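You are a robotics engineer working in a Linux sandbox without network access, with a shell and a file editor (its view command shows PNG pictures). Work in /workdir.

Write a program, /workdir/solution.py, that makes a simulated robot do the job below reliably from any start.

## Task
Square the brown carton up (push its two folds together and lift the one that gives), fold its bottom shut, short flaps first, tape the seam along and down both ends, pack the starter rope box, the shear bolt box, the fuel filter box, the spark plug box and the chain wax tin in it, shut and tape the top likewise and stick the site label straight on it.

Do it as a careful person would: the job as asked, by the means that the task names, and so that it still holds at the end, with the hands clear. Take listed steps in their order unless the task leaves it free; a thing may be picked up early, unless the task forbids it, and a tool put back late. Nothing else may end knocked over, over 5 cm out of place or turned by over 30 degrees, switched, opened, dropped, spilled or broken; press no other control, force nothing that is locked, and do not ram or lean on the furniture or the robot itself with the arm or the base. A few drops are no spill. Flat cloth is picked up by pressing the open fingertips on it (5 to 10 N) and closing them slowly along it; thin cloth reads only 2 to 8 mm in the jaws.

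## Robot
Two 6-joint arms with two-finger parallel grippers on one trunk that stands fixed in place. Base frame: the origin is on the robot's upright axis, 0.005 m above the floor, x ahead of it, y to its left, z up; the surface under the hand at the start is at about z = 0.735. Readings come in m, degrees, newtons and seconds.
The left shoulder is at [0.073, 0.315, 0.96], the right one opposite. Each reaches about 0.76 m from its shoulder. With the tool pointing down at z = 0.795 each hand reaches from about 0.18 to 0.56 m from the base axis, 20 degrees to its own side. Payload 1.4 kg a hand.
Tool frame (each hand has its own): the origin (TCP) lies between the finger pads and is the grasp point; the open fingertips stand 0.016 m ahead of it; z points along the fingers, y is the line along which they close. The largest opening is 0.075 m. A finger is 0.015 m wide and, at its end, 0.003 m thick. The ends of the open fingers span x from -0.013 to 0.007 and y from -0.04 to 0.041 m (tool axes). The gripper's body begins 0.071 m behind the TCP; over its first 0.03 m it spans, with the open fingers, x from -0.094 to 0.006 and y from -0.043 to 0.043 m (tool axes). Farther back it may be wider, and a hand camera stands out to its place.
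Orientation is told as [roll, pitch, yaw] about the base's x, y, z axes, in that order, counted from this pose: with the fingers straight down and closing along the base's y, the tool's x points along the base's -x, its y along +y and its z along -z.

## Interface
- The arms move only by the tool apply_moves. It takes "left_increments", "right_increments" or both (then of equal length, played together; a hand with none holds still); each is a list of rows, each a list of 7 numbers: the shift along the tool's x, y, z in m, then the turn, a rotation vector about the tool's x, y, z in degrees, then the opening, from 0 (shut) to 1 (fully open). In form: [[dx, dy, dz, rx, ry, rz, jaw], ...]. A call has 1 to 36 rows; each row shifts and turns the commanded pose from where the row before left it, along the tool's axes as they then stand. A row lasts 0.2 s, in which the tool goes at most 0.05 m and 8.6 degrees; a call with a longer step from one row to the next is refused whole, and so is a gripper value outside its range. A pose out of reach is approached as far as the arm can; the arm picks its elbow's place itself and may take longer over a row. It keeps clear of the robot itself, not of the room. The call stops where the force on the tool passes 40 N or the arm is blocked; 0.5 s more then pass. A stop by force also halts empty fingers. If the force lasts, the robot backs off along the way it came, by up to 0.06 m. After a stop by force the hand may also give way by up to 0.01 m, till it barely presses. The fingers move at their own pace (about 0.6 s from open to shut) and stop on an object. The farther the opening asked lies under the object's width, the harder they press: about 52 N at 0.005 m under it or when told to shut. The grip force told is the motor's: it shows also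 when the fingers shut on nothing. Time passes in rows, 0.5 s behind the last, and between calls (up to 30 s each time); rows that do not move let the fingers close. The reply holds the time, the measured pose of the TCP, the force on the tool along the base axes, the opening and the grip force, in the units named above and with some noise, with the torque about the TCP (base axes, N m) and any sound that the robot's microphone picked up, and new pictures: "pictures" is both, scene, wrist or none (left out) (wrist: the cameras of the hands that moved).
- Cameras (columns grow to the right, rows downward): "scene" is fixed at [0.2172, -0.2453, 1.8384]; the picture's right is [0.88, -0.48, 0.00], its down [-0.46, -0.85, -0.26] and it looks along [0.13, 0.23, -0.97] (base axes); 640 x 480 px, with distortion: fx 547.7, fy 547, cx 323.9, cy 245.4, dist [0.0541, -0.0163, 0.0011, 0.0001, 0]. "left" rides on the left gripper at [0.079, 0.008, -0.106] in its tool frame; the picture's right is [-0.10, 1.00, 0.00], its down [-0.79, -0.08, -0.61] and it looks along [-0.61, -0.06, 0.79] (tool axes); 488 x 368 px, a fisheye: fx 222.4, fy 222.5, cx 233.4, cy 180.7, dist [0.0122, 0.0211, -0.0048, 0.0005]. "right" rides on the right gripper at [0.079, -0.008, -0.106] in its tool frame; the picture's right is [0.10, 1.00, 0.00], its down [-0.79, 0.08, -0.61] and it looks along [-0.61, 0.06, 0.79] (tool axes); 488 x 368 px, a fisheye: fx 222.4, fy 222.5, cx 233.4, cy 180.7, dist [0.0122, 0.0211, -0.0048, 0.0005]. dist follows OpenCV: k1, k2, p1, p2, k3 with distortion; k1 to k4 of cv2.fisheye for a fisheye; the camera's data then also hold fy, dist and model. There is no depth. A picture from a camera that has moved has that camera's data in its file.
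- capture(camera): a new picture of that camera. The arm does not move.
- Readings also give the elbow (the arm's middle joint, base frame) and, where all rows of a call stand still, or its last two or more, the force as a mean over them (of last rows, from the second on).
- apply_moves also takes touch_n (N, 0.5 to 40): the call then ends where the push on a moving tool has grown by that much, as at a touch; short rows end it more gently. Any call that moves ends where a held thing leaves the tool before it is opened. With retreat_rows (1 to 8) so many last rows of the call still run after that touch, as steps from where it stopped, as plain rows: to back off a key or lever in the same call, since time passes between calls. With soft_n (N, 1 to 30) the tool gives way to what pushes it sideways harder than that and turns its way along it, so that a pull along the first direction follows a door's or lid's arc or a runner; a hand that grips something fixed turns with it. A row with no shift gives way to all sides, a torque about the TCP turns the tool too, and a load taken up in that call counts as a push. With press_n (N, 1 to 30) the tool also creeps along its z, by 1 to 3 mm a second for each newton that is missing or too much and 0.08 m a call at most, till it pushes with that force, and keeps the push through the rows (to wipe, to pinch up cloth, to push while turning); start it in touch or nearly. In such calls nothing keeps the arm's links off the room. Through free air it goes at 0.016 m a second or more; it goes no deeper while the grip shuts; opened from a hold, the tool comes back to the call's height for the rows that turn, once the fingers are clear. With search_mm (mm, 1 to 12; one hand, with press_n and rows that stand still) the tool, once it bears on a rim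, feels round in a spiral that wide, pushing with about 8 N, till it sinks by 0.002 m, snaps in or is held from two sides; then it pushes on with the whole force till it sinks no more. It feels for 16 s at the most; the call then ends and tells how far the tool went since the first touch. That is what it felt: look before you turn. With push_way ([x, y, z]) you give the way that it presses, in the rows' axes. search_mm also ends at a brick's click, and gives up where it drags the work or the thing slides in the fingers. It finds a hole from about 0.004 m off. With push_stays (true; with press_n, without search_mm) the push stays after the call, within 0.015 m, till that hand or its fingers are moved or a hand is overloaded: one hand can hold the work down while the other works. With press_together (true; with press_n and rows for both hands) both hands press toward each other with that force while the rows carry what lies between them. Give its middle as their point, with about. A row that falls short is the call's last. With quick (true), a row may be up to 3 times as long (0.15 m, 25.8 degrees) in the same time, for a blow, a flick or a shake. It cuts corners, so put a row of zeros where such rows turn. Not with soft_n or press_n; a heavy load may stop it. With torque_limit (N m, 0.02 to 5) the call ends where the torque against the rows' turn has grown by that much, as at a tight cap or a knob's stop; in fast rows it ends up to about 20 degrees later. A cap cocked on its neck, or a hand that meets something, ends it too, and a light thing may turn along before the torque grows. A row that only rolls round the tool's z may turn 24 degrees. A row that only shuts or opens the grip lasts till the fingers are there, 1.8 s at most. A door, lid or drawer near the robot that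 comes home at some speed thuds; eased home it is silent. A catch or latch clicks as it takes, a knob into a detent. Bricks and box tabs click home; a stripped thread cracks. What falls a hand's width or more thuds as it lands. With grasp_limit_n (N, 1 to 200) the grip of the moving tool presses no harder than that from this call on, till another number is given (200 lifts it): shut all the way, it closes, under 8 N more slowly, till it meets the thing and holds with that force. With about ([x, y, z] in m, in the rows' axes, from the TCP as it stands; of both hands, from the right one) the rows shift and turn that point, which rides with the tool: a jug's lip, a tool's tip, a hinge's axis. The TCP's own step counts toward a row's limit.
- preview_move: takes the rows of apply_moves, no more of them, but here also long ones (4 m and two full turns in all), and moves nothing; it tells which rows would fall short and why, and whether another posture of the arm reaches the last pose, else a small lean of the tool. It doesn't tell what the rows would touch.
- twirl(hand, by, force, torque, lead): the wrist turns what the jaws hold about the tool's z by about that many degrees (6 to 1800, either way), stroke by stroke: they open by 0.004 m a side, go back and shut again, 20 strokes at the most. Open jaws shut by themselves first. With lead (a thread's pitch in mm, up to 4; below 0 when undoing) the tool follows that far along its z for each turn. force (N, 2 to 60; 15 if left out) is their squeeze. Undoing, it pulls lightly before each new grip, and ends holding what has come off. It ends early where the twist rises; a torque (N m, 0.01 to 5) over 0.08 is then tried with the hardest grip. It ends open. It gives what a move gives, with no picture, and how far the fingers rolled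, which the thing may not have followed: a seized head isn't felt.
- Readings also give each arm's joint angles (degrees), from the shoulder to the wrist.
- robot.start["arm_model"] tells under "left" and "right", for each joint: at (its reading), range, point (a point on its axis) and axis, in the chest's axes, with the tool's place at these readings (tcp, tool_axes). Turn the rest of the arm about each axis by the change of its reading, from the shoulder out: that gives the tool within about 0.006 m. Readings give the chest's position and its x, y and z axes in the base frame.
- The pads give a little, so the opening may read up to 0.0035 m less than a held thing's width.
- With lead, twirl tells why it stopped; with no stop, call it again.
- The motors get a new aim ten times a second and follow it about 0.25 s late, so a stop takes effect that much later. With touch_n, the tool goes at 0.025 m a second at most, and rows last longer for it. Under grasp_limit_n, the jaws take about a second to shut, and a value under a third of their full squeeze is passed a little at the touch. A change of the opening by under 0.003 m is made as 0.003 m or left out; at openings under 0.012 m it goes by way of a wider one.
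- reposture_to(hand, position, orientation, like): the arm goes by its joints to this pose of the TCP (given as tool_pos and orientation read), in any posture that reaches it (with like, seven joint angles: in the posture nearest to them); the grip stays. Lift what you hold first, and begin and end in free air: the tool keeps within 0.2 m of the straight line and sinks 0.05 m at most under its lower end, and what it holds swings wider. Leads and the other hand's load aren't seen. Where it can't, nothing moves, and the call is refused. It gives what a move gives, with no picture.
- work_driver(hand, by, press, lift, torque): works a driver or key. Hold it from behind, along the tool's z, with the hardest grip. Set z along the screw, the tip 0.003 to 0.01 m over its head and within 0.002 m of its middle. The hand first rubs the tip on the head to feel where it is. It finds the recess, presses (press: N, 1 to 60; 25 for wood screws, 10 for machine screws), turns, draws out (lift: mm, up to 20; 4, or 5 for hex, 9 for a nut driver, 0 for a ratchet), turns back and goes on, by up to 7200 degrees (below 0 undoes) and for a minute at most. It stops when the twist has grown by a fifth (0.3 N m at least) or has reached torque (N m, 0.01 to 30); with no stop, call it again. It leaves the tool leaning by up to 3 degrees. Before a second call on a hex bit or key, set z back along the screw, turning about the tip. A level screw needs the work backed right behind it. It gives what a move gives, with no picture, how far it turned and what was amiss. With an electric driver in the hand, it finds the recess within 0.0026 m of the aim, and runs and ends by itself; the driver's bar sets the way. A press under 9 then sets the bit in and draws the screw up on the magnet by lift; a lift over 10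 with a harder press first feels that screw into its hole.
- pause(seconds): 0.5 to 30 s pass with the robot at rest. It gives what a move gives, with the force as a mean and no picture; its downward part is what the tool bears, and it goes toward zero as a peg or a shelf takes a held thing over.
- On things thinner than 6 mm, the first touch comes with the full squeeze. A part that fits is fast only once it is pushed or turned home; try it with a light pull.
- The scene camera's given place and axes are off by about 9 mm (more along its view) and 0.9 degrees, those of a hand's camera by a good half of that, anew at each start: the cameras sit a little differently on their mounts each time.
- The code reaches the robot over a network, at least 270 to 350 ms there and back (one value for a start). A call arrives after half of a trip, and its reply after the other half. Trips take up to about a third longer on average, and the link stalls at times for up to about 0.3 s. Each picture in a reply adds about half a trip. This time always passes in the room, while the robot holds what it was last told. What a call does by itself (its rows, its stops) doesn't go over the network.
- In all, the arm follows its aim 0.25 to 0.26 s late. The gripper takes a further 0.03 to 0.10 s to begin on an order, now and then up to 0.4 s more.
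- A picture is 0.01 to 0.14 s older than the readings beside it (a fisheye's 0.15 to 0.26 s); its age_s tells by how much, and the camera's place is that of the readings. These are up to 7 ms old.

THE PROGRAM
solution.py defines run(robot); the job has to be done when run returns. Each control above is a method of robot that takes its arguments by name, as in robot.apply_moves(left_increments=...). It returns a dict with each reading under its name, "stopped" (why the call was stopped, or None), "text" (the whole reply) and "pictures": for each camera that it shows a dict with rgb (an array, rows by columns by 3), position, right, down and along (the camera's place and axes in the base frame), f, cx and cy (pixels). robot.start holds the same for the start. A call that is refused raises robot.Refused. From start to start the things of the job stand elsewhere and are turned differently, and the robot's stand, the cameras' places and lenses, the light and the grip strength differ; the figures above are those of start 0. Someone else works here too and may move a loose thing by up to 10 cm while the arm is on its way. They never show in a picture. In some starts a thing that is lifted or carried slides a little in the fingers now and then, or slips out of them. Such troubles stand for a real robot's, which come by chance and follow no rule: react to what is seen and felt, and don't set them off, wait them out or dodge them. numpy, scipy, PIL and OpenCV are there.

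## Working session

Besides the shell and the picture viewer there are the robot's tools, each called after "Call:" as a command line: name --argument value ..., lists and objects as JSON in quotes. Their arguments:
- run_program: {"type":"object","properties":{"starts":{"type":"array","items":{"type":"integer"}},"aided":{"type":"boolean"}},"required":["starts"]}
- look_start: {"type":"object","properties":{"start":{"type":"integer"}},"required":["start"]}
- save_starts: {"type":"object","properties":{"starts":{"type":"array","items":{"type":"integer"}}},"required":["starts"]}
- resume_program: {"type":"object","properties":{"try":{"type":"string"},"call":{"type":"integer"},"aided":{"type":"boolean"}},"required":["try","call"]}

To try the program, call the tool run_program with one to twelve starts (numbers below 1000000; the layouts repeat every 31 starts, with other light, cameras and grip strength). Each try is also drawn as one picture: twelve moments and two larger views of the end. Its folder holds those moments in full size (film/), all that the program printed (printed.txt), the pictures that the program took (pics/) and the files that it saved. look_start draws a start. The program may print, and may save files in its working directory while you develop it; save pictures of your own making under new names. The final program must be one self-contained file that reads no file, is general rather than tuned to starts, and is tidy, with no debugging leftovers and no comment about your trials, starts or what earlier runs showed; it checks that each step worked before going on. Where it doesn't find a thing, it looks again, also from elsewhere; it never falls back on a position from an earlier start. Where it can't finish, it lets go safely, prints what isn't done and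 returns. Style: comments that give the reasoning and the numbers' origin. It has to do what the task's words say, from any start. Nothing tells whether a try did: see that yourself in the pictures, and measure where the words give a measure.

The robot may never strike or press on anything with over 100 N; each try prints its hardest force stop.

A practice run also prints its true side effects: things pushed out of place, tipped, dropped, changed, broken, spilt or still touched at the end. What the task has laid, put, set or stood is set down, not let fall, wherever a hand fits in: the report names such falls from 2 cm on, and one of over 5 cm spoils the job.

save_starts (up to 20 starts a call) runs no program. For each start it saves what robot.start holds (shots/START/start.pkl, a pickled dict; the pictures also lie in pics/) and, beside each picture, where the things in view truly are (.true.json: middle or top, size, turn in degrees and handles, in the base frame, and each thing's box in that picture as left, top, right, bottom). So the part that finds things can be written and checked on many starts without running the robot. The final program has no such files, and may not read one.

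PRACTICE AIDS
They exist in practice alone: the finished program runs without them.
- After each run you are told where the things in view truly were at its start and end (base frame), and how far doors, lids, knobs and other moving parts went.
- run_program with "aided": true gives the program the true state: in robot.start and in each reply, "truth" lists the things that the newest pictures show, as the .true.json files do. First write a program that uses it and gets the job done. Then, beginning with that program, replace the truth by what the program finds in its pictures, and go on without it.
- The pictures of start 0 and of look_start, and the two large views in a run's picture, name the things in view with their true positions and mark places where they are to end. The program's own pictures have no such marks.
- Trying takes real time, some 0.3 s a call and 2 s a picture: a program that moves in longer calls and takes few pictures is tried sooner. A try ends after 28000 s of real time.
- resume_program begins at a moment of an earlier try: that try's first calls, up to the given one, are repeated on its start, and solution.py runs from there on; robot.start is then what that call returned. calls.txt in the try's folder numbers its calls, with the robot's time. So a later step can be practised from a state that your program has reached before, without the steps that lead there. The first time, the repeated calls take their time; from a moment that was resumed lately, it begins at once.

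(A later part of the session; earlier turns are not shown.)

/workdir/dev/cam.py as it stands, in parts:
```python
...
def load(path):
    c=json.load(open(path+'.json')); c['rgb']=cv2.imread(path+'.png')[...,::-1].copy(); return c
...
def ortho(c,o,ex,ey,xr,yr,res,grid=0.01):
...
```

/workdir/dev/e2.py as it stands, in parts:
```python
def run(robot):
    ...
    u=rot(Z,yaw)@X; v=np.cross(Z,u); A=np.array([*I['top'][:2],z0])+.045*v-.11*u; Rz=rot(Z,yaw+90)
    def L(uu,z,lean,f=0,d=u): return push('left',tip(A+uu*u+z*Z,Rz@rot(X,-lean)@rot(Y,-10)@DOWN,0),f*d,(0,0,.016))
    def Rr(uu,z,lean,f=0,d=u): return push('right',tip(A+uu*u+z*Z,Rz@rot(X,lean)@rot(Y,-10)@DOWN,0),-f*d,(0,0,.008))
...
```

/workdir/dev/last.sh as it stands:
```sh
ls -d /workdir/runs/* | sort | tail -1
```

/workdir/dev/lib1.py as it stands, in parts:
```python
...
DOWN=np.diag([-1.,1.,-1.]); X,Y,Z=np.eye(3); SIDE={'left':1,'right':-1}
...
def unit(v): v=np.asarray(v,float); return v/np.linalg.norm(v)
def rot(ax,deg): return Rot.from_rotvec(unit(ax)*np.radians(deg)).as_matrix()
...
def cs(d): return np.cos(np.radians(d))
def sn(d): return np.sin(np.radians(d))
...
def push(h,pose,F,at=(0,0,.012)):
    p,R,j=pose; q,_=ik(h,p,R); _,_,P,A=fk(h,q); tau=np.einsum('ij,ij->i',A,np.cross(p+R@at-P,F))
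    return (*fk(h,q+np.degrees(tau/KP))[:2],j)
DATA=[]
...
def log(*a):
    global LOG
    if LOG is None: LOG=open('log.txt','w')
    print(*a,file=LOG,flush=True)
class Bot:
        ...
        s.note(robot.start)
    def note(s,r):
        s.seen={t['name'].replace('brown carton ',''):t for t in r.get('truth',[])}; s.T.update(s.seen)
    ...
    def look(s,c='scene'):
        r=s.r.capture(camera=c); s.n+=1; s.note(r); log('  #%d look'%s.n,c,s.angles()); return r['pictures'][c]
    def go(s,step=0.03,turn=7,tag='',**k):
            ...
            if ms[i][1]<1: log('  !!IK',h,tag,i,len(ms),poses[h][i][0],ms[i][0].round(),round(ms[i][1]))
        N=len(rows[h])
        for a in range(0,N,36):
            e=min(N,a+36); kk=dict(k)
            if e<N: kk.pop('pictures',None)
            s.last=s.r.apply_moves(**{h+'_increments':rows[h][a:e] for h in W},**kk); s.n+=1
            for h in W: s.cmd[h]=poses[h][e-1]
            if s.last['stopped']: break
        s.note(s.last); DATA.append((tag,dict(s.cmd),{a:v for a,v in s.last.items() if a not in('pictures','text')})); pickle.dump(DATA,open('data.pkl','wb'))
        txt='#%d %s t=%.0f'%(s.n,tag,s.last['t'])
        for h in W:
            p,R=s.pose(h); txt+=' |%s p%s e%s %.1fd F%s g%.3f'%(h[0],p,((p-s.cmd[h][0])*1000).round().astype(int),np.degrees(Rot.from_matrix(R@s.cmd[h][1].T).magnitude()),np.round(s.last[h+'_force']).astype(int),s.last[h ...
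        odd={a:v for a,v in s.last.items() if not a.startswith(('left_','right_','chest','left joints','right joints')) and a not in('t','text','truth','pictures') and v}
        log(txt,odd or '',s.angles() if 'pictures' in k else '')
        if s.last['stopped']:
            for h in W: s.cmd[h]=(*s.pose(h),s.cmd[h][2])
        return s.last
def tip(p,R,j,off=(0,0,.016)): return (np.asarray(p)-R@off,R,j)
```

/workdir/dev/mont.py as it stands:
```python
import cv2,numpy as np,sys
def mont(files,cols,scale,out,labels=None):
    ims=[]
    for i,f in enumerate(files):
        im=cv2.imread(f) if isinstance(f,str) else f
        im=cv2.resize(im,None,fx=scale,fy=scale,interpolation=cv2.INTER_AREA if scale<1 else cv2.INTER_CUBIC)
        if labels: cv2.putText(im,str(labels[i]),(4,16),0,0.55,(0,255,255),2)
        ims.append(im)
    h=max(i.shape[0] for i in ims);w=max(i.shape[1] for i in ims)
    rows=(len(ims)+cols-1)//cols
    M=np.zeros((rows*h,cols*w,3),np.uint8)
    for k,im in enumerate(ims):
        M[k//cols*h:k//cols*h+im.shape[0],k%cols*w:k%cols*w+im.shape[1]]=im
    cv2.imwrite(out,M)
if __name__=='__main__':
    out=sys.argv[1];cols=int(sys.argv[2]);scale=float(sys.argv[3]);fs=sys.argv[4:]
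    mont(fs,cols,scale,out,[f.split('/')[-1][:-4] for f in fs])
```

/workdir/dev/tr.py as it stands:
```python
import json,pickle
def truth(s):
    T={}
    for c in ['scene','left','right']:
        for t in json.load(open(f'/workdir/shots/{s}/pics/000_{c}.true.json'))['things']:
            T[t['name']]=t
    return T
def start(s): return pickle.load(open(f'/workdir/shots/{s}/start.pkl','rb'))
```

```bash
cd /workdir; R=$(dev/last.sh); cat $R/log.txt; python3 dev/sm.py -p .5,-.05,.8 -s 320 -n 6 -c scene,left,right -f 8
```

```text
#1 above t=4 |l p[0.513 0.161 0.856] e[-3  4  2] 0.7d F[-5  0  0] g0.000 |r p[ 0.491 -0.256  0.859] e[-3  1  2] 0.4d F[0 0 1] g0.000  
#2 near t=7 |l p[0.521 0.156 0.776] e[ 6  4 34] 1.3d F[-8  2 11] g0.000 |r p[ 0.498 -0.256  0.756] e[ 4  1 11] 0.7d F[0 0 7] g0.000  
#3 sq t=8 |l p[0.527 0.142 0.779] e[19 33 25] 5.5d F[-7  9 11] g0.000 |r p[ 0.499 -0.218  0.756] e[ 0 -7  6] 1.9d F[-4 -2  4] g0.000  
#4 lift6 t=11 |l p[0.527 0.142 0.779] e[19 33 25] 5.6d F[-6  9 12] g0.000 |r p[ 0.494 -0.215  0.773] e[ -4  -4 -10] 1.4d F[ 0 -1 -1] g0.000  bbf=0 btf=0 bw=178 fbf=0 lbf=0 ltf=0 lw=2 in=[0.469, 0.049, 0.819] -94.0
#5 lift9 t=13 |l p[0.505 0.095 0.766] e[ 2 -1  6] 0.8d F[ 0 -1  1] g0.000 |r p[ 0.495 -0.197  0.777] e[-4 -3 -7] 1.3d F[ 4  0 -1] g0.000  bbf=0 btf=0 bw=178 fbf=0 lbf=0 ltf=0 lw=2 in=[0.469, 0.049, 0.819] -94.0
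#6 lift12 t=15 |l p[0.501 0.087 0.77 ] e[2 4 4] 0.9d F[-2  1  1] g0.000 |r p[ 0.494 -0.182  0.779] e[-5 -5 -8] 1.5d F[ 1  0 -1] g0.000  bbf=0 btf=0 bw=178 fbf=0 lbf=0 ltf=0 lw=2 in=[0.469, 0.049, 0.819] -94.0
#7 lift15 t=17 |l p[0.496 0.073 0.776] e[2 3 4] 0.9d F[0 0 1] g0.000 |r p[ 0.494 -0.165  0.783] e[-5 -5 -9] 1.7d F[ 0  0 -1] g0.000  bbf=0 btf=0 bw=178 fbf=0 lbf=0 ltf=0 lw=2 in=[0.469, 0.049, 0.819] -94.0
#8 lift18 t=19 |l p[0.491 0.061 0.781] e[3 3 2] 1.0d F[0 1 1] g0.000 |r p[ 0.493 -0.149  0.787] e[-5 -5 -9] 1.7d F[ 0 -1 -2] g0.000  bbf=0 btf=0 bw=178 fbf=0 lbf=0 ltf=0 lw=2 in=[0.469, 0.049, 0.819] -94.0
#9 lift21 t=21 |l p[0.485 0.049 0.787] e[2 3 2] 0.9d F[0 1 0] g0.000 |r p[ 0.492 -0.134  0.791] e[-5 -6 -9] 1.8d F[ 1  0 -2] g0.000  bbf=0 btf=0 bw=178 fbf=0 lbf=0 ltf=0 lw=2 in=[0.469, 0.049, 0.819] -94.0
#10 lift24 t=23 |l p[0.478 0.038 0.793] e[1 4 1] 0.9d F[-1  1  1] g0.000 |r p[ 0.491 -0.117  0.797] e[-4 -5 -9] 1.6d F[ 1  0 -1] g0.000  bbf=0 btf=0 bw=178 fbf=0 ftf=0 lbf=0 ltf=0 lw=2 in=[0.469, 0.049, 0.819] -94.0
#11 lift27 t=25 |l p[0.47  0.028 0.8  ] e[0 4 1] 0.7d F[-2  0  1] g0.000 |r p[ 0.489 -0.102  0.802] e[-3 -6 -9] 1.4d F[ 1  0 -1] g0.000  bbf=0 btf=0 bw=178 fbf=0 ftf=0 lbf=0 ltf=0 lw=2 in=[0.469, 0.049, 0.819] -94.0
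#12 lift30 t=27 |l p[0.463 0.018 0.806] e[0 4 0] 0.8d F[-2  1  1] g0.000 |r p[ 0.485 -0.087  0.807] e[ -5  -6 -10] 1.8d F[-1  0 -2] g0.000  bbf=0 btf=0 bw=178 fbf=0 ftf=0 lbf=0 ltf=0 lw=2 in=[0.469, 0.049, 0.819] -94.0
#13 th15 t=30 |l p[0.492 0.063 0.789] e[-1 -2  4] 0.7d F[ 0 -1  0] g0.000 |r p[ 0.492 -0.151  0.804] e[ 0  3 -4] 0.7d F[2 0 0] g0.000  bbf=0 btf=0 bw=178 fbf=0 lbf=0 ltf=0 lw=2 in=[0.469, 0.049, 0.819] -94.0
#14 th25 t=32 |l p[0.503 0.085 0.778] e[ 0 -2  4] 0.7d F[ 0 -1  0] g0.000 |r p[ 0.487 -0.174  0.818] e[-5  2 -8] 1.1d F[ 2  1 -2] g0.000  bbf=0 btf=0 bw=178 fbf=0 lbf=0 ltf=0 lw=2 in=[0.469, 0.049, 0.819] -94.0
#15 th35 t=33 |l p[0.507 0.094 0.774] e[ 0 -3  4] 0.6d F[1 0 0] g0.000 |r p[ 0.487 -0.178  0.836] e[-5  1 -9] 1.4d F[ 0  0 -2] g0.000  bbf=0 btf=0 bw=178 fbf=0 lbf=0 ltf=0 lw=2 in=[0.469, 0.049, 0.819] -94.0
#16 th50 t=35 |l p[0.509 0.101 0.771] e[-1 -3  3] 0.6d F[0 0 0] g0.000 |r p[ 0.49  -0.168  0.862] e[-2 -3 -9] 1.3d F[ 3  0 -2] g0.000  bbf=0 btf=0 bw=178 fbf=0 lbf=0 ltf=0 lw=2 in=[0.469, 0.049, 0.819] -94.0
#17 th70 t=37 |l p[0.512 0.107 0.769] e[-1 -2  2] 0.6d F[2 0 0] g0.000 |r p[ 0.491 -0.137  0.883] e[ -2  -5 -10] 1.6d F[ 0 -1 -1] g0.000  bbf=0 btf=0 bw=178 fbf=0 lbf=0 ltf=0 lw=2 in=[0.469, 0.049, 0.819] -94.0
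#18 th90 t=39 |l p[0.512 0.111 0.768] e[-2 -2  2] 0.7d F[-2  0 -1] g0.000 |r p[ 0.496 -0.093  0.896] e[ 1 -3 -1] 0.6d F[4 0 2] g0.000  bbf=0 btf=0 bw=178 fbf=0 lbf=0 ltf=0 lw=2 in=[0.469, 0.049, 0.819] -94.0
#19 rel t=42 |l p[0.511 0.131 0.761] e[ -4 -26   8] 4.6d F[ 2 -7 -2] g0.000 |r p[ 0.502 -0.129  0.899] e[ 1  2 -5] 0.5d F[6 1 1] g0.000  bbf=0 btf=0 bw=178 fbf=0 ftf=0 lbf=0 ltf=0 lw=2 in=[0.469, 0.049, 0.819] -94.0
#20 rel t=46 |l p[0.496 0.145 0.767] e[-20 -32  -6] 6.1d F[-1 -7 -2] g0.000 |r p[ 0.493 -0.23   0.9  ] e[-2  1 -3] 0.6d F[-2  1 -1] g0.000  bw=178 fbf=0 ftf=0 lbf=0 ltf=0 lw=2 in=[0.469, 0.049, 0.819] -94.0
  #21 look scene bw=178 fbf=0 ftf=0 lbf=0 ltf=0 lw=2 in=[0.469, 0.049, 0.819] -94.0
```

View /workdir/v/a.png

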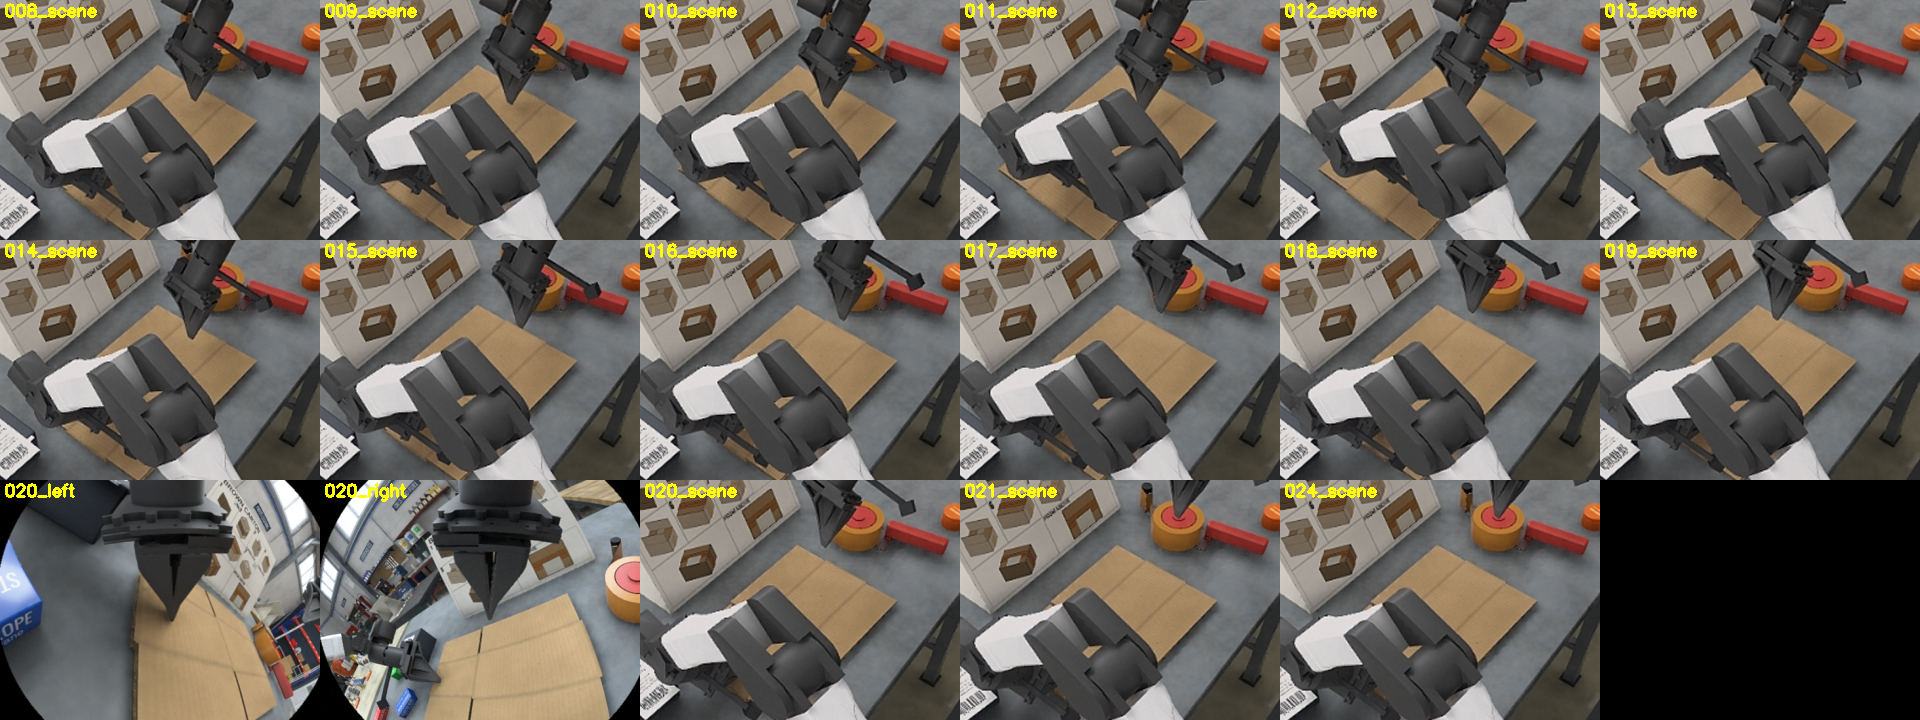

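```bash
cd /workdir
python3 - <<'E'
import sys;sys.path.insert(0,'/workdir/dev')
from cam import *
from mont import mont
from tr import *
ims=[]
for s in range(31):
    c=load(f'/workdir/shots/{s}/pics/000_scene');z=truth(s)['chain wax tin']['foot_top_z'][0]
    im=ortho(c,[0,0,z+.01],[0,-1,0],[1,0,0],(-.65,.65),(0.05,.95),.0034,0)
    for y in(-.3,.3): cv2.circle(im,(int((y+.65)/.0034),int((.95-.06)/.0034)),int(.5/.0034),(0,255,0),1)
    ims.append(im)
mont(ims[:30],5,1,'/workdir/v/a.png',range(31))
E
```

```text
(no output)
```

View /workdir/v/a.png

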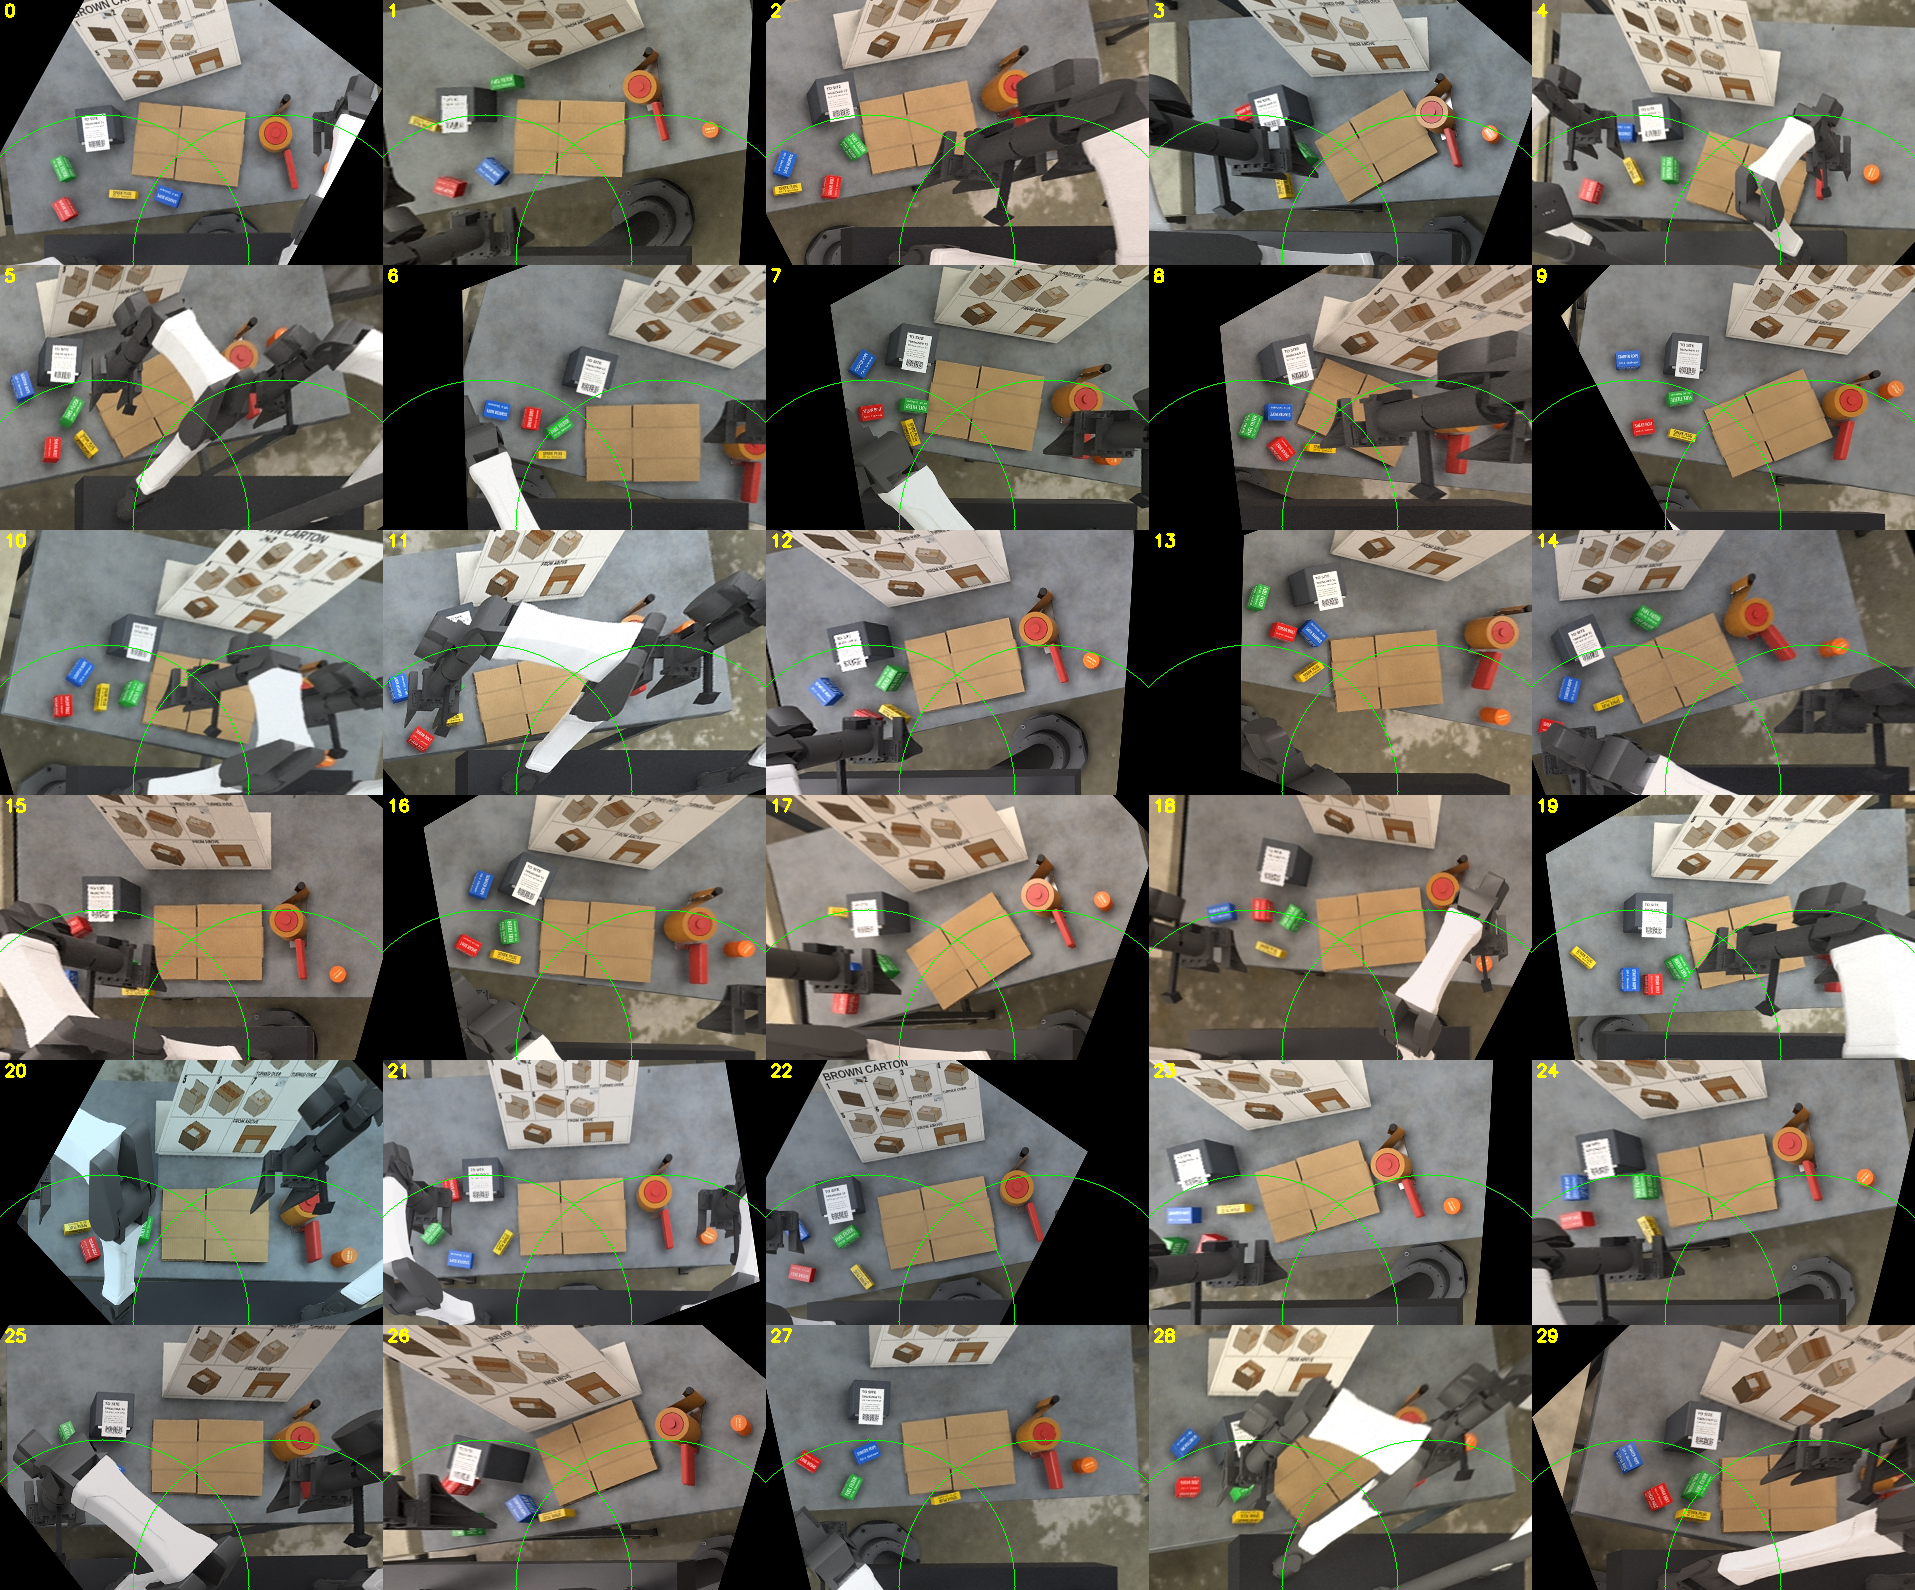

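```bash
cd /workdir; sed -i 's/rot(Y,-10)/rot(Y,-20)/g' dev/e2.py; cat dev/lib1.py dev/e2.py > solution.py
```

```text
(no output)
```

Call:
run_program --starts '[27]' --aided true

```text
start 27: the program ran to its end; ended at 51 s after 19 calls; force stops 0; side effects: none; picture: runs/011_start27/film.png
truly, at the start (base frame, m): brown carton middle [0.522, 0.052, 0.736], turned -84.0 degrees; starter rope box middle [0.53, 0.295, 0.746], turned -68.0 degrees; brown carton inside top [0.478, 0.047, 0.813], turned -84.0 degrees; shear bolt box middle [0.501, 0.492, 0.749], turned 57.0 degrees; fuel filter box middle [0.413, 0.349, 0.753], turned -27.0 degrees; spark plug box middle [0.375, 0.026, 0.747], turned 103.0 degrees; chain wax tin middle [0.483, -0.448, 0.752], turned -67.0 degrees; site label middle [0.669, 0.297, 0.809], turned -93.0 degrees; red tape gun middle [0.55, -0.296, 0.763], turned 11.0 degrees; brown carton right bottom flap middle [0.457, -0.141, 0.739], turned to -0.0 degrees (shut 90.0, open 0.0); brown carton back bottom flap middle [0.449, -0.106, 0.745], turned to 0.0 degrees (shut 90.0, open 0.0); brown carton right wall middle [0.542, -0.132, 0.739], turned to 2.0 degrees (shut 90.0, open 0.0); brown carton back wall middle [0.538, -0.097, 0.745], turned to 178.0 degrees (shut 90.0, open 0.0)
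truly, at the end (base frame, m): brown carton middle [0.515, 0.069, 0.736], turned -84.0 degrees; starter rope box middle [0.53, 0.295, 0.746], turned -68.0 degrees; brown carton inside top [0.47, 0.065, 0.813], turned -84.0 degrees; shear bolt box middle [0.501, 0.492, 0.749], turned 57.0 degrees; fuel filter box middle [0.413, 0.349, 0.753], turned -27.0 degrees; spark plug box middle [0.371, 0.026, 0.747], turned 98.0 degrees; chain wax tin middle [0.483, -0.448, 0.752], turned -67.0 degrees; site label middle [0.669, 0.297, 0.809], turned -93.0 degrees; brown carton left wall middle [0.51, 0.116, 0.779], turned to 31.4 degrees (shut 90.0, open 0.0); brown carton left bottom flap middle [0.425, 0.108, 0.779], turned to 0.0 degrees (shut 90.0, open 0.0); brown carton left top flap middle [0.594, 0.125, 0.779], turned to 0.0 degrees (shut 90.0, open 0.0); brown carton right wall middle [0.532, -0.105, 0.775], turned to 31.4 degrees (shut 90.0, open 0.0); brown carton back wall middle [0.527, -0.058, 0.818], turned to 148.6 degrees (shut 90.0, open 0.0); brown carton front bottom flap middle [0.426, 0.061, 0.736], turned to 0.5 degrees (shut 90.0, open 0.0); brown carton front top flap middle [0.603, 0.078, 0.736], turned to 0.4 degrees (shut 90.0, open 0.0); red tape gun middle [0.551, -0.298, 0.763], turned 11.0 degrees
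truly, parts that move: brown carton right bottom flap turns from 90 (shut) to 0 (open) degrees: -0 at the start, -0 to -0 on the way, -0 at the end; brown carton back bottom flap turns from 90 (shut) to 0 (open) degrees: 0 at the start, 0 to 0 on the way, 0 at the end; brown carton right wall turns from 90 (shut) to 0 (open) degrees: 2 at the start, 2 to 86 on the way, 31.4 at the end; brown carton back wall turns from 90 (shut) to 0 (open) degrees: 178 at the start, 94 to 178 on the way, 148.6 at the end; brown carton left wall turns from 90 (shut) to 0 (open) degrees: 2 at the start, 2 to 86 on the way, 31.4 at the end; brown carton left bottom flap turns from 90 (shut) to 0 (open) degrees: 0 at the start, 0 to 0 on the way, 0 at the end; brown carton left top flap turns from 90 (shut) to 0 (open) degrees: 0 at the start, 0 to 0 on the way, 0 at the end; brown carton back top flap turns from 90 (shut) to 0 (open) degrees: 0 at the start, 0 to 0 on the way, 0 at the end
```

```bash
cd /workdir; R=$(dev/last.sh); cat $R/log.txt; python3 dev/sm.py -p .5,-.0,.8 -s 320 -n 6 -c scene,left,right -f 8
```

```text
#1 above t=4 |l p[0.501 0.191 0.848] e[-2  2  2] 0.5d F[-2  1  0] g0.000 |r p[ 0.542 -0.224  0.85 ] e[-4 -2  1] 0.6d F[-6 -1  0] g0.000  
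#2 near t=6 |l p[0.507 0.187 0.751] e[ 4  3 17] 0.8d F[-4  3  8] g0.000 |r p[ 0.553 -0.22   0.752] e[ 7  2 15] 1.9d F[0 0 5] g0.000  
#3 sq t=8 |l p[0.507 0.162 0.754] e[ 4 19  5] 3.2d F[-4  5  5] g0.000 |r p[ 0.552 -0.212  0.752] e[ 11 -39  10] 5.9d F[-4 -8  5] g0.000  
#4 lift6 t=11 |l p[0.507 0.162 0.754] e[ 5 19  5] 3.2d F[-4  7  6] g0.000 |r p[ 0.539 -0.212  0.758] e[ -1 -40 -15] 6.8d F[ 0 -6 -2] g0.000  btf=0 bw=178 lbf=0 ltf=0 lw=2 rbf=0 rw=2 in=[0.474, 0.043, 0.814] -86.0
#5 lift9 t=13 |l p[0.507 0.161 0.754] e[ 7 31 -1] 6.1d F[-4 10  5] g0.000 |r p[ 0.54  -0.211  0.76 ] e[  2 -57 -15] 10.0d F[ 1 -9 -1] g0.000  btf=0 bw=178 lbf=0 ltf=0 lw=2 rbf=0 rw=2 in=[0.474, 0.044, 0.815] -86.0
#6 lift12 t=15 |l p[0.507 0.159 0.754] e[ 9 43 -8] 8.9d F[-2 12  4] g0.000 |r p[ 0.539 -0.21   0.761] e[  6 -73 -17] 13.1d F[  2 -12  -1] g0.000  btf=0 bw=178 lbf=0 ltf=0 lw=2 rbf=0 rw=2 in=[0.474, 0.044, 0.815] -86.0
#7 lift15 t=17 |l p[0.508 0.158 0.755] e[ 13  54 -14] 11.6d F[-6 14  6] g0.000 |r p[ 0.539 -0.208  0.761] e[ 10 -90 -20] 16.4d F[  2 -15   0] g0.000  btf=0 bw=178 lbf=0 ltf=0 lw=2 rbf=0 rw=2 in=[0.474, 0.044, 0.815] -86.0
#8 lift18 t=19 |l p[0.508 0.157 0.755] e[ 17  65 -21] 14.4d F[-5 18  6] g0.000 |r p[ 0.539 -0.207  0.763] e[  15 -106  -22] 19.5d F[  2 -17  -1] g0.000  btf=0 bw=178 lbf=0 ltf=0 lw=2 rbf=0 rw=2 in=[0.475, 0.044, 0.815] -86.0
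#9 lift21 t=22 |l p[0.508 0.156 0.755] e[ 21  76 -27] 17.3d F[-4 19  5] g0.000 |r p[ 0.539 -0.206  0.763] e[  20 -121  -25] 22.7d F[  2 -20   0] g0.000  btf=0 bw=174 lbf=0 ltf=0 lw=5 rbf=0 rw=5 in=[0.475, 0.042, 0.813] -86.0
#10 th15 t=23 |l p[0.514 0.162 0.755] e[ 19  62 -25] 15.5d F[ 0 14  1] g0.000 |r p[ 0.533 -0.203  0.775] e[ 15 -91 -20] 18.6d F[  3 -14   0] g0.000  btf=0 bw=169 lbf=0 ltf=0 lw=10 rbf=0 rw=10 in=[0.477, 0.048, 0.813] -88.0
#11 th25 t=25 |l p[0.517 0.164 0.755] e[ 14  43 -14] 10.5d F[-2 10  1] g0.000 |r p[ 0.528 -0.203  0.791] e[  4 -66 -23] 14.3d F[  0 -10  -1] g0.000  btf=0 bw=166 lbf=0 ltf=0 lw=13 rbf=0 rw=13 in=[0.478, 0.05, 0.815] -89.0
#12 th35 t=27 |l p[0.517 0.167 0.754] e[ 11  37 -10] 8.5d F[-1  9  3] g0.000 |r p[ 0.53  -0.199  0.814] e[  5 -59 -20] 12.6d F[ 1 -9  0] g0.000  btf=0 bw=166 lbf=0 ltf=0 lw=13 rbf=0 rw=13 in=[0.479, 0.057, 0.822] -89.0
#13 th50 t=29 |l p[0.518 0.17  0.754] e[10 32 -8] 7.1d F[-3  8  2] g0.000 |r p[ 0.535 -0.191  0.843] e[ 10 -63 -17] 12.7d F[  1 -10   2] g0.000  btf=0 bw=166 lbf=0 ltf=0 lw=13 rbf=0 rw=13 in=[0.48, 0.066, 0.829] -88.0
#14 th70 t=31 |l p[0.514 0.161 0.754] e[ 4 18 -7] 4.7d F[0 3 0] g0.000 |r p[ 0.521 -0.111  0.872] e[  0 -15 -10] 3.2d F[ 0 -2  0] g0.000  bbf=0 btf=0 bw=105 lbf=0 ltf=0 lw=74 rbf=0 rw=74 in=[0.471, 0.04, 0.815] -88.0
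#15 th90 t=33 |l p[0.512 0.16  0.753] e[ 1 13 -8] 3.5d F[-3  2  0] g0.000 |r p[ 0.521 -0.069  0.885] e[  5 -15  -2] 2.8d F[ 0 -4  1] g0.000  bw=94 ftf=0 lbf=0 ltf=0 lw=86 rbf=0 rtf=0 rw=86 in=[0.471, 0.052, 0.834] -87.0
#16 rel t=36 |l p[0.51  0.179 0.752] e[  7 -10   6] 2.8d F[ 1 -3  1] g0.000 |r p[ 0.533 -0.098  0.886] e[  0  -1 -10] 1.1d F[ 2  0 -1] g0.000  bbf=0 bw=121 lbf=0 ltf=0 lw=58 rbf=0 rtf=0 rw=58 in=[0.471, 0.068, 0.836] -84.0
#17 rel t=40 |l p[0.5   0.205 0.76 ] e[-1 -4 -6] 1.0d F[ 3  0 -2] g0.000 |r p[ 0.543 -0.195  0.898] e[0 2 2] 1.0d F[-3  1  1] g0.000  bw=148 fbf=0 ftf=0 lbf=0 ltf=0 lw=31 rw=31 in=[0.47, 0.065, 0.813] -84.0
  #18 look scene bw=148 fbf=0 ftf=0 lbf=0 ltf=0 lw=31 rw=31 in=[0.47, 0.065, 0.813] -84.0
```

```bash
cd /workdir; python3 - <<'E'
s=open('dev/lib1.py').read()
s=s.replace("DATA.append((tag,dict(s.cmd),","DATA.append(((s.n,tag),dict(s.cmd),")
s=s.replace("    def note(s,r):","""    def resume(s,run,n):
        import glob
        D=pickle.load(open(glob.glob('/workdir/runs/%s*/data.pkl'%run)[0],'rb'))
        for i,(tag,cmd,r) in enumerate(D):
            k=tag[0] if isinstance(tag,tuple) else i+1
            if k<=n: s.cmd=dict(cmd); s.note(r); DATA.append(((k,''),cmd,r))
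        s.note(s.r.start); s.n+=n
    def note(s,r):""")
open('dev/lib1.py','w').write(s)
E
cat > dev/e4.py <<'E'
def run(robot):
    b=Bot(robot); b.resume('011',14); yaw=-84; z0=.734
    u=rot(Z,yaw)@X; v=np.cross(Z,u); A=np.array([.478,.047,z0])+.045*v-.11*u; Rz=rot(Z,yaw+90)
    def L(uu,z,lean,f=0,d=u): return push('left',tip(A+uu*u+z*Z,Rz@rot(X,-lean)@rot(Y,-20)@DOWN,0),f*d,(0,0,.016))
    def Rr(uu,z,lean,f=0,d=u): return push('right',tip(A+uu*u+z*Z,Rz@rot(X,lean)@rot(Y,-20)@DOWN,0),-f*d,(0,0,.008))
    def to(th,f=1.5,l=45):
        d=unit((.22+.15*cs(th))*u+.15*sn(th)*Z)
        b.go(left=L(0.01,-.014,l,f,d),right=Rr(.236+.135*cs(th),.135*sn(th),25+th*.2,f,d),step=.004,turn=2,tag='th%d'%th,pictures='scene')
    for th in (70,60,50,40,30): to(th,0)
    robot.pause(seconds=10); b.n+=1; b.look()
    for th in (50,70,90): to(th,2,55)
    robot.pause(seconds=25); b.n+=1; b.look()
    for th in (80,70,60,50,40): to(th,0,55)
    for th in (70,90,105,120): to(th,2,62)
    for th in (110,100,90,80,70,60): to(th,0,62)
    robot.pause(seconds=10); b.n+=1; b.look()
E
cat dev/lib1.py dev/e4.py > solution.py
```

```text
(no output)
```

Call:
resume_program --try "011_start27" --call 14 --aided true

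```text
start 27: the program ran to its end; ended at 141 s after 29 calls; force stops 0; side effects: sp carton left is still touched; sp carton right is still touched; sp rope is still touched; picture: runs/012_start27/film.png
truly, at the start (base frame, m): brown carton middle [0.522, 0.052, 0.736], turned -84.0 degrees; starter rope box middle [0.53, 0.295, 0.746], turned -68.0 degrees; brown carton inside top [0.478, 0.047, 0.813], turned -84.0 degrees; shear bolt box middle [0.501, 0.492, 0.749], turned 57.0 degrees; fuel filter box middle [0.413, 0.349, 0.753], turned -27.0 degrees; spark plug box middle [0.375, 0.026, 0.747], turned 103.0 degrees; chain wax tin middle [0.483, -0.448, 0.752], turned -67.0 degrees; site label middle [0.669, 0.297, 0.809], turned -93.0 degrees; red tape gun middle [0.55, -0.296, 0.763], turned 11.0 degrees; brown carton right bottom flap middle [0.457, -0.141, 0.739], turned to -0.0 degrees (shut 90.0, open 0.0); brown carton back bottom flap middle [0.449, -0.106, 0.745], turned to 0.0 degrees (shut 90.0, open 0.0); brown carton right wall middle [0.542, -0.132, 0.739], turned to 2.0 degrees (shut 90.0, open 0.0); brown carton back wall middle [0.538, -0.097, 0.745], turned to 178.0 degrees (shut 90.0, open 0.0)
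truly, at the end (base frame, m): brown carton middle [0.51, 0.04, 0.777], turned -93.0 degrees; starter rope box middle [0.535, 0.296, 0.746], turned -67.0 degrees; brown carton inside top [0.461, 0.064, 0.847], turned -93.0 degrees; shear bolt box middle [0.501, 0.492, 0.749], turned 57.0 degrees; fuel filter box middle [0.413, 0.349, 0.753], turned -27.0 degrees; spark plug box middle [0.371, 0.026, 0.747], turned 98.0 degrees; chain wax tin middle [0.483, -0.448, 0.752], turned -67.0 degrees; site label middle [0.669, 0.297, 0.809], turned -93.0 degrees; brown carton right wall middle [0.5, -0.11, 0.872], turned to 36.5 degrees (shut 90.0, open 0.0); brown carton right top flap middle [0.584, -0.112, 0.878], turned to 0.1 degrees (shut 90.0, open 0.0); brown carton left wall middle [0.509, 0.103, 0.808], turned to 36.5 degrees (shut 90.0, open 0.0); brown carton left top flap middle [0.594, 0.101, 0.814], turned to 0.0 degrees (shut 90.0, open 0.0); brown carton back wall middle [0.499, -0.047, 0.902], turned to 143.5 degrees (shut 90.0, open 0.0); brown carton back top flap middle [0.587, -0.049, 0.909], turned to 0.0 degrees (shut 90.0, open 0.0); brown carton left bottom flap middle [0.425, 0.105, 0.801], turned to 0.0 degrees (shut 90.0, open 0.0); brown carton right bottom flap middle [0.415, -0.108, 0.865], turned to -0.0 degrees (shut 90.0, open 0.0)
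truly, parts that move: brown carton right bottom flap turns from 90 (shut) to 0 (open) degrees: -0 at the start, -0 to -0 on the way, -0 at the end; brown carton back bottom flap turns from 90 (shut) to 0 (open) degrees: 0 at the start, 0 to 0 on the way, 0 at the end; brown carton right wall turns from 90 (shut) to 0 (open) degrees: 2 at the start, 2 to 74.3 on the way, 36.5 at the end; brown carton back wall turns from 90 (shut) to 0 (open) degrees: 178 at the start, 105.7 to 178 on the way, 143.5 at the end; brown carton left wall turns from 90 (shut) to 0 (open) degrees: 2 at the start, 2 to 74.3 on the way, 36.5 at the end; brown carton left bottom flap turns from 90 (shut) to 0 (open) degrees: 0 at the start, 0 to 0 on the way, 0 at the end; brown carton left top flap turns from 90 (shut) to 0 (open) degrees: 0 at the start, 0 to 0 on the way, 0 at the end; brown carton back top flap turns from 90 (shut) to 0 (open) degrees: 0 at the start, 0 to 0 on the way, 0 at the end
```

```bash
cd /workdir; R=$(dev/last.sh); cat $R/log.txt | sed -E 's/ p\[[^]]*\]//g; s/ g0.000//g; s/ [a-z][bt]f=0//g'; head -3 $R/calls.txt; ls $R/pics | head -8
```

```text
#15 th70 t=34 |l e[ 6  0 19] 2.1d F[-3  3  6] |r e[ 1 -4  0] 1.2d F[0 0 0]  bw=121 lw=58 rw=58 in=[0.475, 0.043, 0.825] -85.0
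#16 th60 t=36 |l e[ 6  0 19] 2.1d F[-3  4  6] |r e[2 1 4] 0.8d F[ 1 -1  0]  bw=129 lw=50 rw=50 in=[0.476, 0.045, 0.826] -84.0
#17 th50 t=38 |l e[ 6  0 19] 2.1d F[-3  3  7] |r e[1 2 6] 0.8d F[0 0 0]  bw=135 lw=44 rw=44 in=[0.475, 0.043, 0.824] -84.0
#18 th40 t=41 |l e[ 6  0 19] 2.1d F[-2  3  7] |r e[0 2 4] 0.2d F[-1  0  0]  bw=137 lw=42 rw=42 in=[0.475, 0.037, 0.816] -85.0
#19 th30 t=43 |l e[ 6  0 19] 2.2d F[-3  3  6] |r e[0 1 7] 0.2d F[-1  0  2]  bw=143 lw=36 rw=36 in=[0.476, 0.035, 0.813] -84.0
  #21 look scene bw=143 lw=36 rw=36 in=[0.476, 0.035, 0.813] -84.0
#22 th50 t=58 |l e[ 8  6 13] 1.6d F[-3  3  5] |r e[  2 -10  -9] 2.0d F[ 1 -2 -1]  bw=131 lw=48 rw=48 in=[0.475, 0.035, 0.813] -85.0
#23 th70 t=61 |l e[ 8  6 12] 1.9d F[-1  2  4] |r e[  1 -10  -9] 2.1d F[ 6 -2  0]  bw=114 lw=65 rw=65 in=[0.478, 0.036, 0.814] -86.0
#24 th90 t=64 |l e[ 7  6 11] 1.7d F[-2  2  4] |r e[  4 -13  -8] 2.5d F[ 0 -2  1]  bw=121 lw=58 rw=58 in=[0.471, 0.059, 0.84] -86.0
  #26 look scene bw=125 lw=54 rw=54 in=[0.47, 0.065, 0.844] -86.0
#27 th80 t=93 |l e[ 9 -1 19] 3.2d F[-1  3  5] |r e[ -4   1 -10] 1.2d F[ 3  0 -1]  bw=136 lw=43 rw=43 in=[0.47, 0.07, 0.847] -87.0
#28 th70 t=96 |l e[ 9 -1 19] 3.2d F[0 2 4] |r e[-4  1 -6] 0.9d F[-1  0 -1]  bw=138 lw=41 rw=41 in=[0.47, 0.065, 0.844] -87.0
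#29 th60 t=98 |l e[ 9 -1 19] 3.2d F[-1  2  5] |r e[-1  2  2] 0.3d F[-3  0  1]  bw=138 lw=42 rw=42 in=[0.471, 0.055, 0.835] -87.0
#30 th50 t=100 |l e[ 9 -1 19] 3.2d F[-1  2  4] |r e[0 2 3] 0.6d F[-1  0  1]  bw=138 lw=42 rw=42 in=[0.472, 0.046, 0.827] -87.0
#31 th40 t=102 |l e[ 9 -1 19] 3.2d F[-1  2  4] |r e[0 2 5] 0.4d F[1 0 0]  bw=138 lw=42 rw=42 in=[0.473, 0.038, 0.817] -87.0
#32 th70 t=107 |l e[12  2 21] 3.5d F[-5  1  9] |r e[  1 -11 -12] 2.2d F[ 2 -2  0]  bw=111 lw=68 rw=68 in=[0.471, 0.029, 0.817] -88.0
#33 th90 t=110 |l e[13  2 21] 3.6d F[-4  2  7] |r e[  6 -15  -8] 2.5d F[ 3 -4  0]  bw=118 lw=61 rw=61 in=[0.465, 0.053, 0.843] -88.0
#34 th105 t=113 |l e[14  2 20] 3.9d F[-4  2 10] |r e[  5 -10   3] 2.0d F[ 3 -1  1]  bw=139 lw=40 rw=40 in=[0.461, 0.088, 0.863] -92.0
#35 th120 t=116 |l e[14  2 20] 3.9d F[-3  0  8] |r e[ 4 -5  6] 1.2d F[-2 -2  1]  bw=143 lw=36 rw=36 in=[0.458, 0.106, 0.869] -95.0
#36 th110 t=119 |l e[15 -3 28] 5.4d F[-2  0  9] |r e[ -4   1 -13] 1.2d F[ 1  0 -2]  bw=143 lw=36 rw=36 in=[0.458, 0.099, 0.866] -95.0
#37 th100 t=121 |l e[15 -3 28] 5.4d F[-2  0  7] |r e[ -5   2 -13] 1.5d F[-1  0 -2]  bw=143 lw=36 rw=36 in=[0.458, 0.091, 0.863] -95.0
#38 th90 t=123 |l e[15 -3 28] 5.4d F[-2  1  8] |r e[ -5   1 -12] 1.7d F[-4  0 -1]  bw=143 lw=36 rw=36 in=[0.459, 0.083, 0.859] -94.0
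#39 th80 t=125 |l e[15 -3 28] 5.4d F[-2  0  8] |r e[ -5   2 -12] 1.5d F[ 0  0 -1]  bw=143 lw=36 rw=36 in=[0.46, 0.077, 0.855] -94.0
#40 th70 t=128 |l e[15 -3 28] 5.4d F[-1  0  8] |r e[-1  1 -5] 0.6d F[-2  0  0]  bw=143 lw=36 rw=36 in=[0.46, 0.069, 0.851] -93.0
#41 th60 t=130 |l e[15 -3 28] 5.4d F[-2  1  7] |r e[-1  3  1] 0.6d F[-1  0  0]  bw=143 lw=36 rw=36 in=[0.461, 0.064, 0.847] -93.0
  #43 look scene bw=143 lw=36 rw=36 in=[0.461, 0.064, 0.847] -93.0
1 3.9 s apply_moves
2 6.3 s apply_moves
3 8.2 s apply_moves
019_scene.json
019_scene.png
020_scene.json
020_scene.png
021_scene.json
021_scene.png
022_scene.json
022_scene.png
```

```bash
cd /workdir
cat > dev/e4.py <<'E'
def run(robot):
    b=Bot(robot); b.resume('012',21); yaw=-84; z0=.734
    u=rot(Z,yaw)@X; v=np.cross(Z,u); A=np.array([.476,.035,z0])+.045*v-.11*u; Rz=rot(Z,yaw+90)
    def L(uu,z,lean,f=0,d=u): return push('left',tip(A+uu*u+z*Z,Rz@rot(X,-lean)@rot(Y,-20)@DOWN,0),f*d,(0,0,.016))
    def cage(th,back=0,F=0*u,j=.6):
        e=th/2 if th>90 else 45-(90-th)*.15; R=Rz@rot(X,90-e)@rot(Y,-20)@DOWN; bis=cs(th/2)*u+sn(th/2)*Z
        C=A+(.22+.15*cs(th))*u+(.004+.15*sn(th))*Z
        dep=min(.025,j*.0375/np.tan(np.radians(th/2)))-.003
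        return push('right',tip(C+(back-dep)*bis,R,j),F)
    p,R,_=b.cmd['right']
    b.go(right=[(p+.02*u+.03*Z,R,0),cage(38,.05)],tag='off')
    b.go(right=cage(38),step=.01,tag='cage',pictures='both')
    for th in (55,75,90,100):
        d=unit((.22+.15*cs(th))*u+.15*sn(th)*Z)
        b.go(left=L(0,-.012,45,2.5,d),right=cage(th,0,-2.5*d-(6*Z if th>=90 else 2*Z)),step=.008,tag='th%d'%th,pictures='scene')
    b.go(right=cage(106,0,-2.5*d-6*Z),step=.008,tag='th',pictures='both')
    b.go(left=[L(-.05,.04,50),L(-.17,.12,50)],tag='away',pictures='scene')
    for top in (125,):
        for th in range(115,top+1,10): b.go(right=cage(th,0,-1*u-4*Z),step=.008,tag='th%d'%th,pictures='scene')
        for th in range(top-15,50,-15): b.go(right=cage(th,.003),step=.008,tag='back%d'%th,pictures='scene')
    b.go(right=cage(70,.06),step=.008,tag='off',pictures='both')
E
cat dev/lib1.py dev/e4.py > solution.py; cat > dev/lg.sh <<'E'
cat $(/workdir/dev/last.sh)/log.txt | sed -E 's/ p\[[^]]*\]//g; s/ g0.000//g; s/ [a-z][bt]f=0//g; s/\[ +/[/g; s/  +/ /g'
E
chmod +x dev/lg.sh
```

```text
(no output)
```

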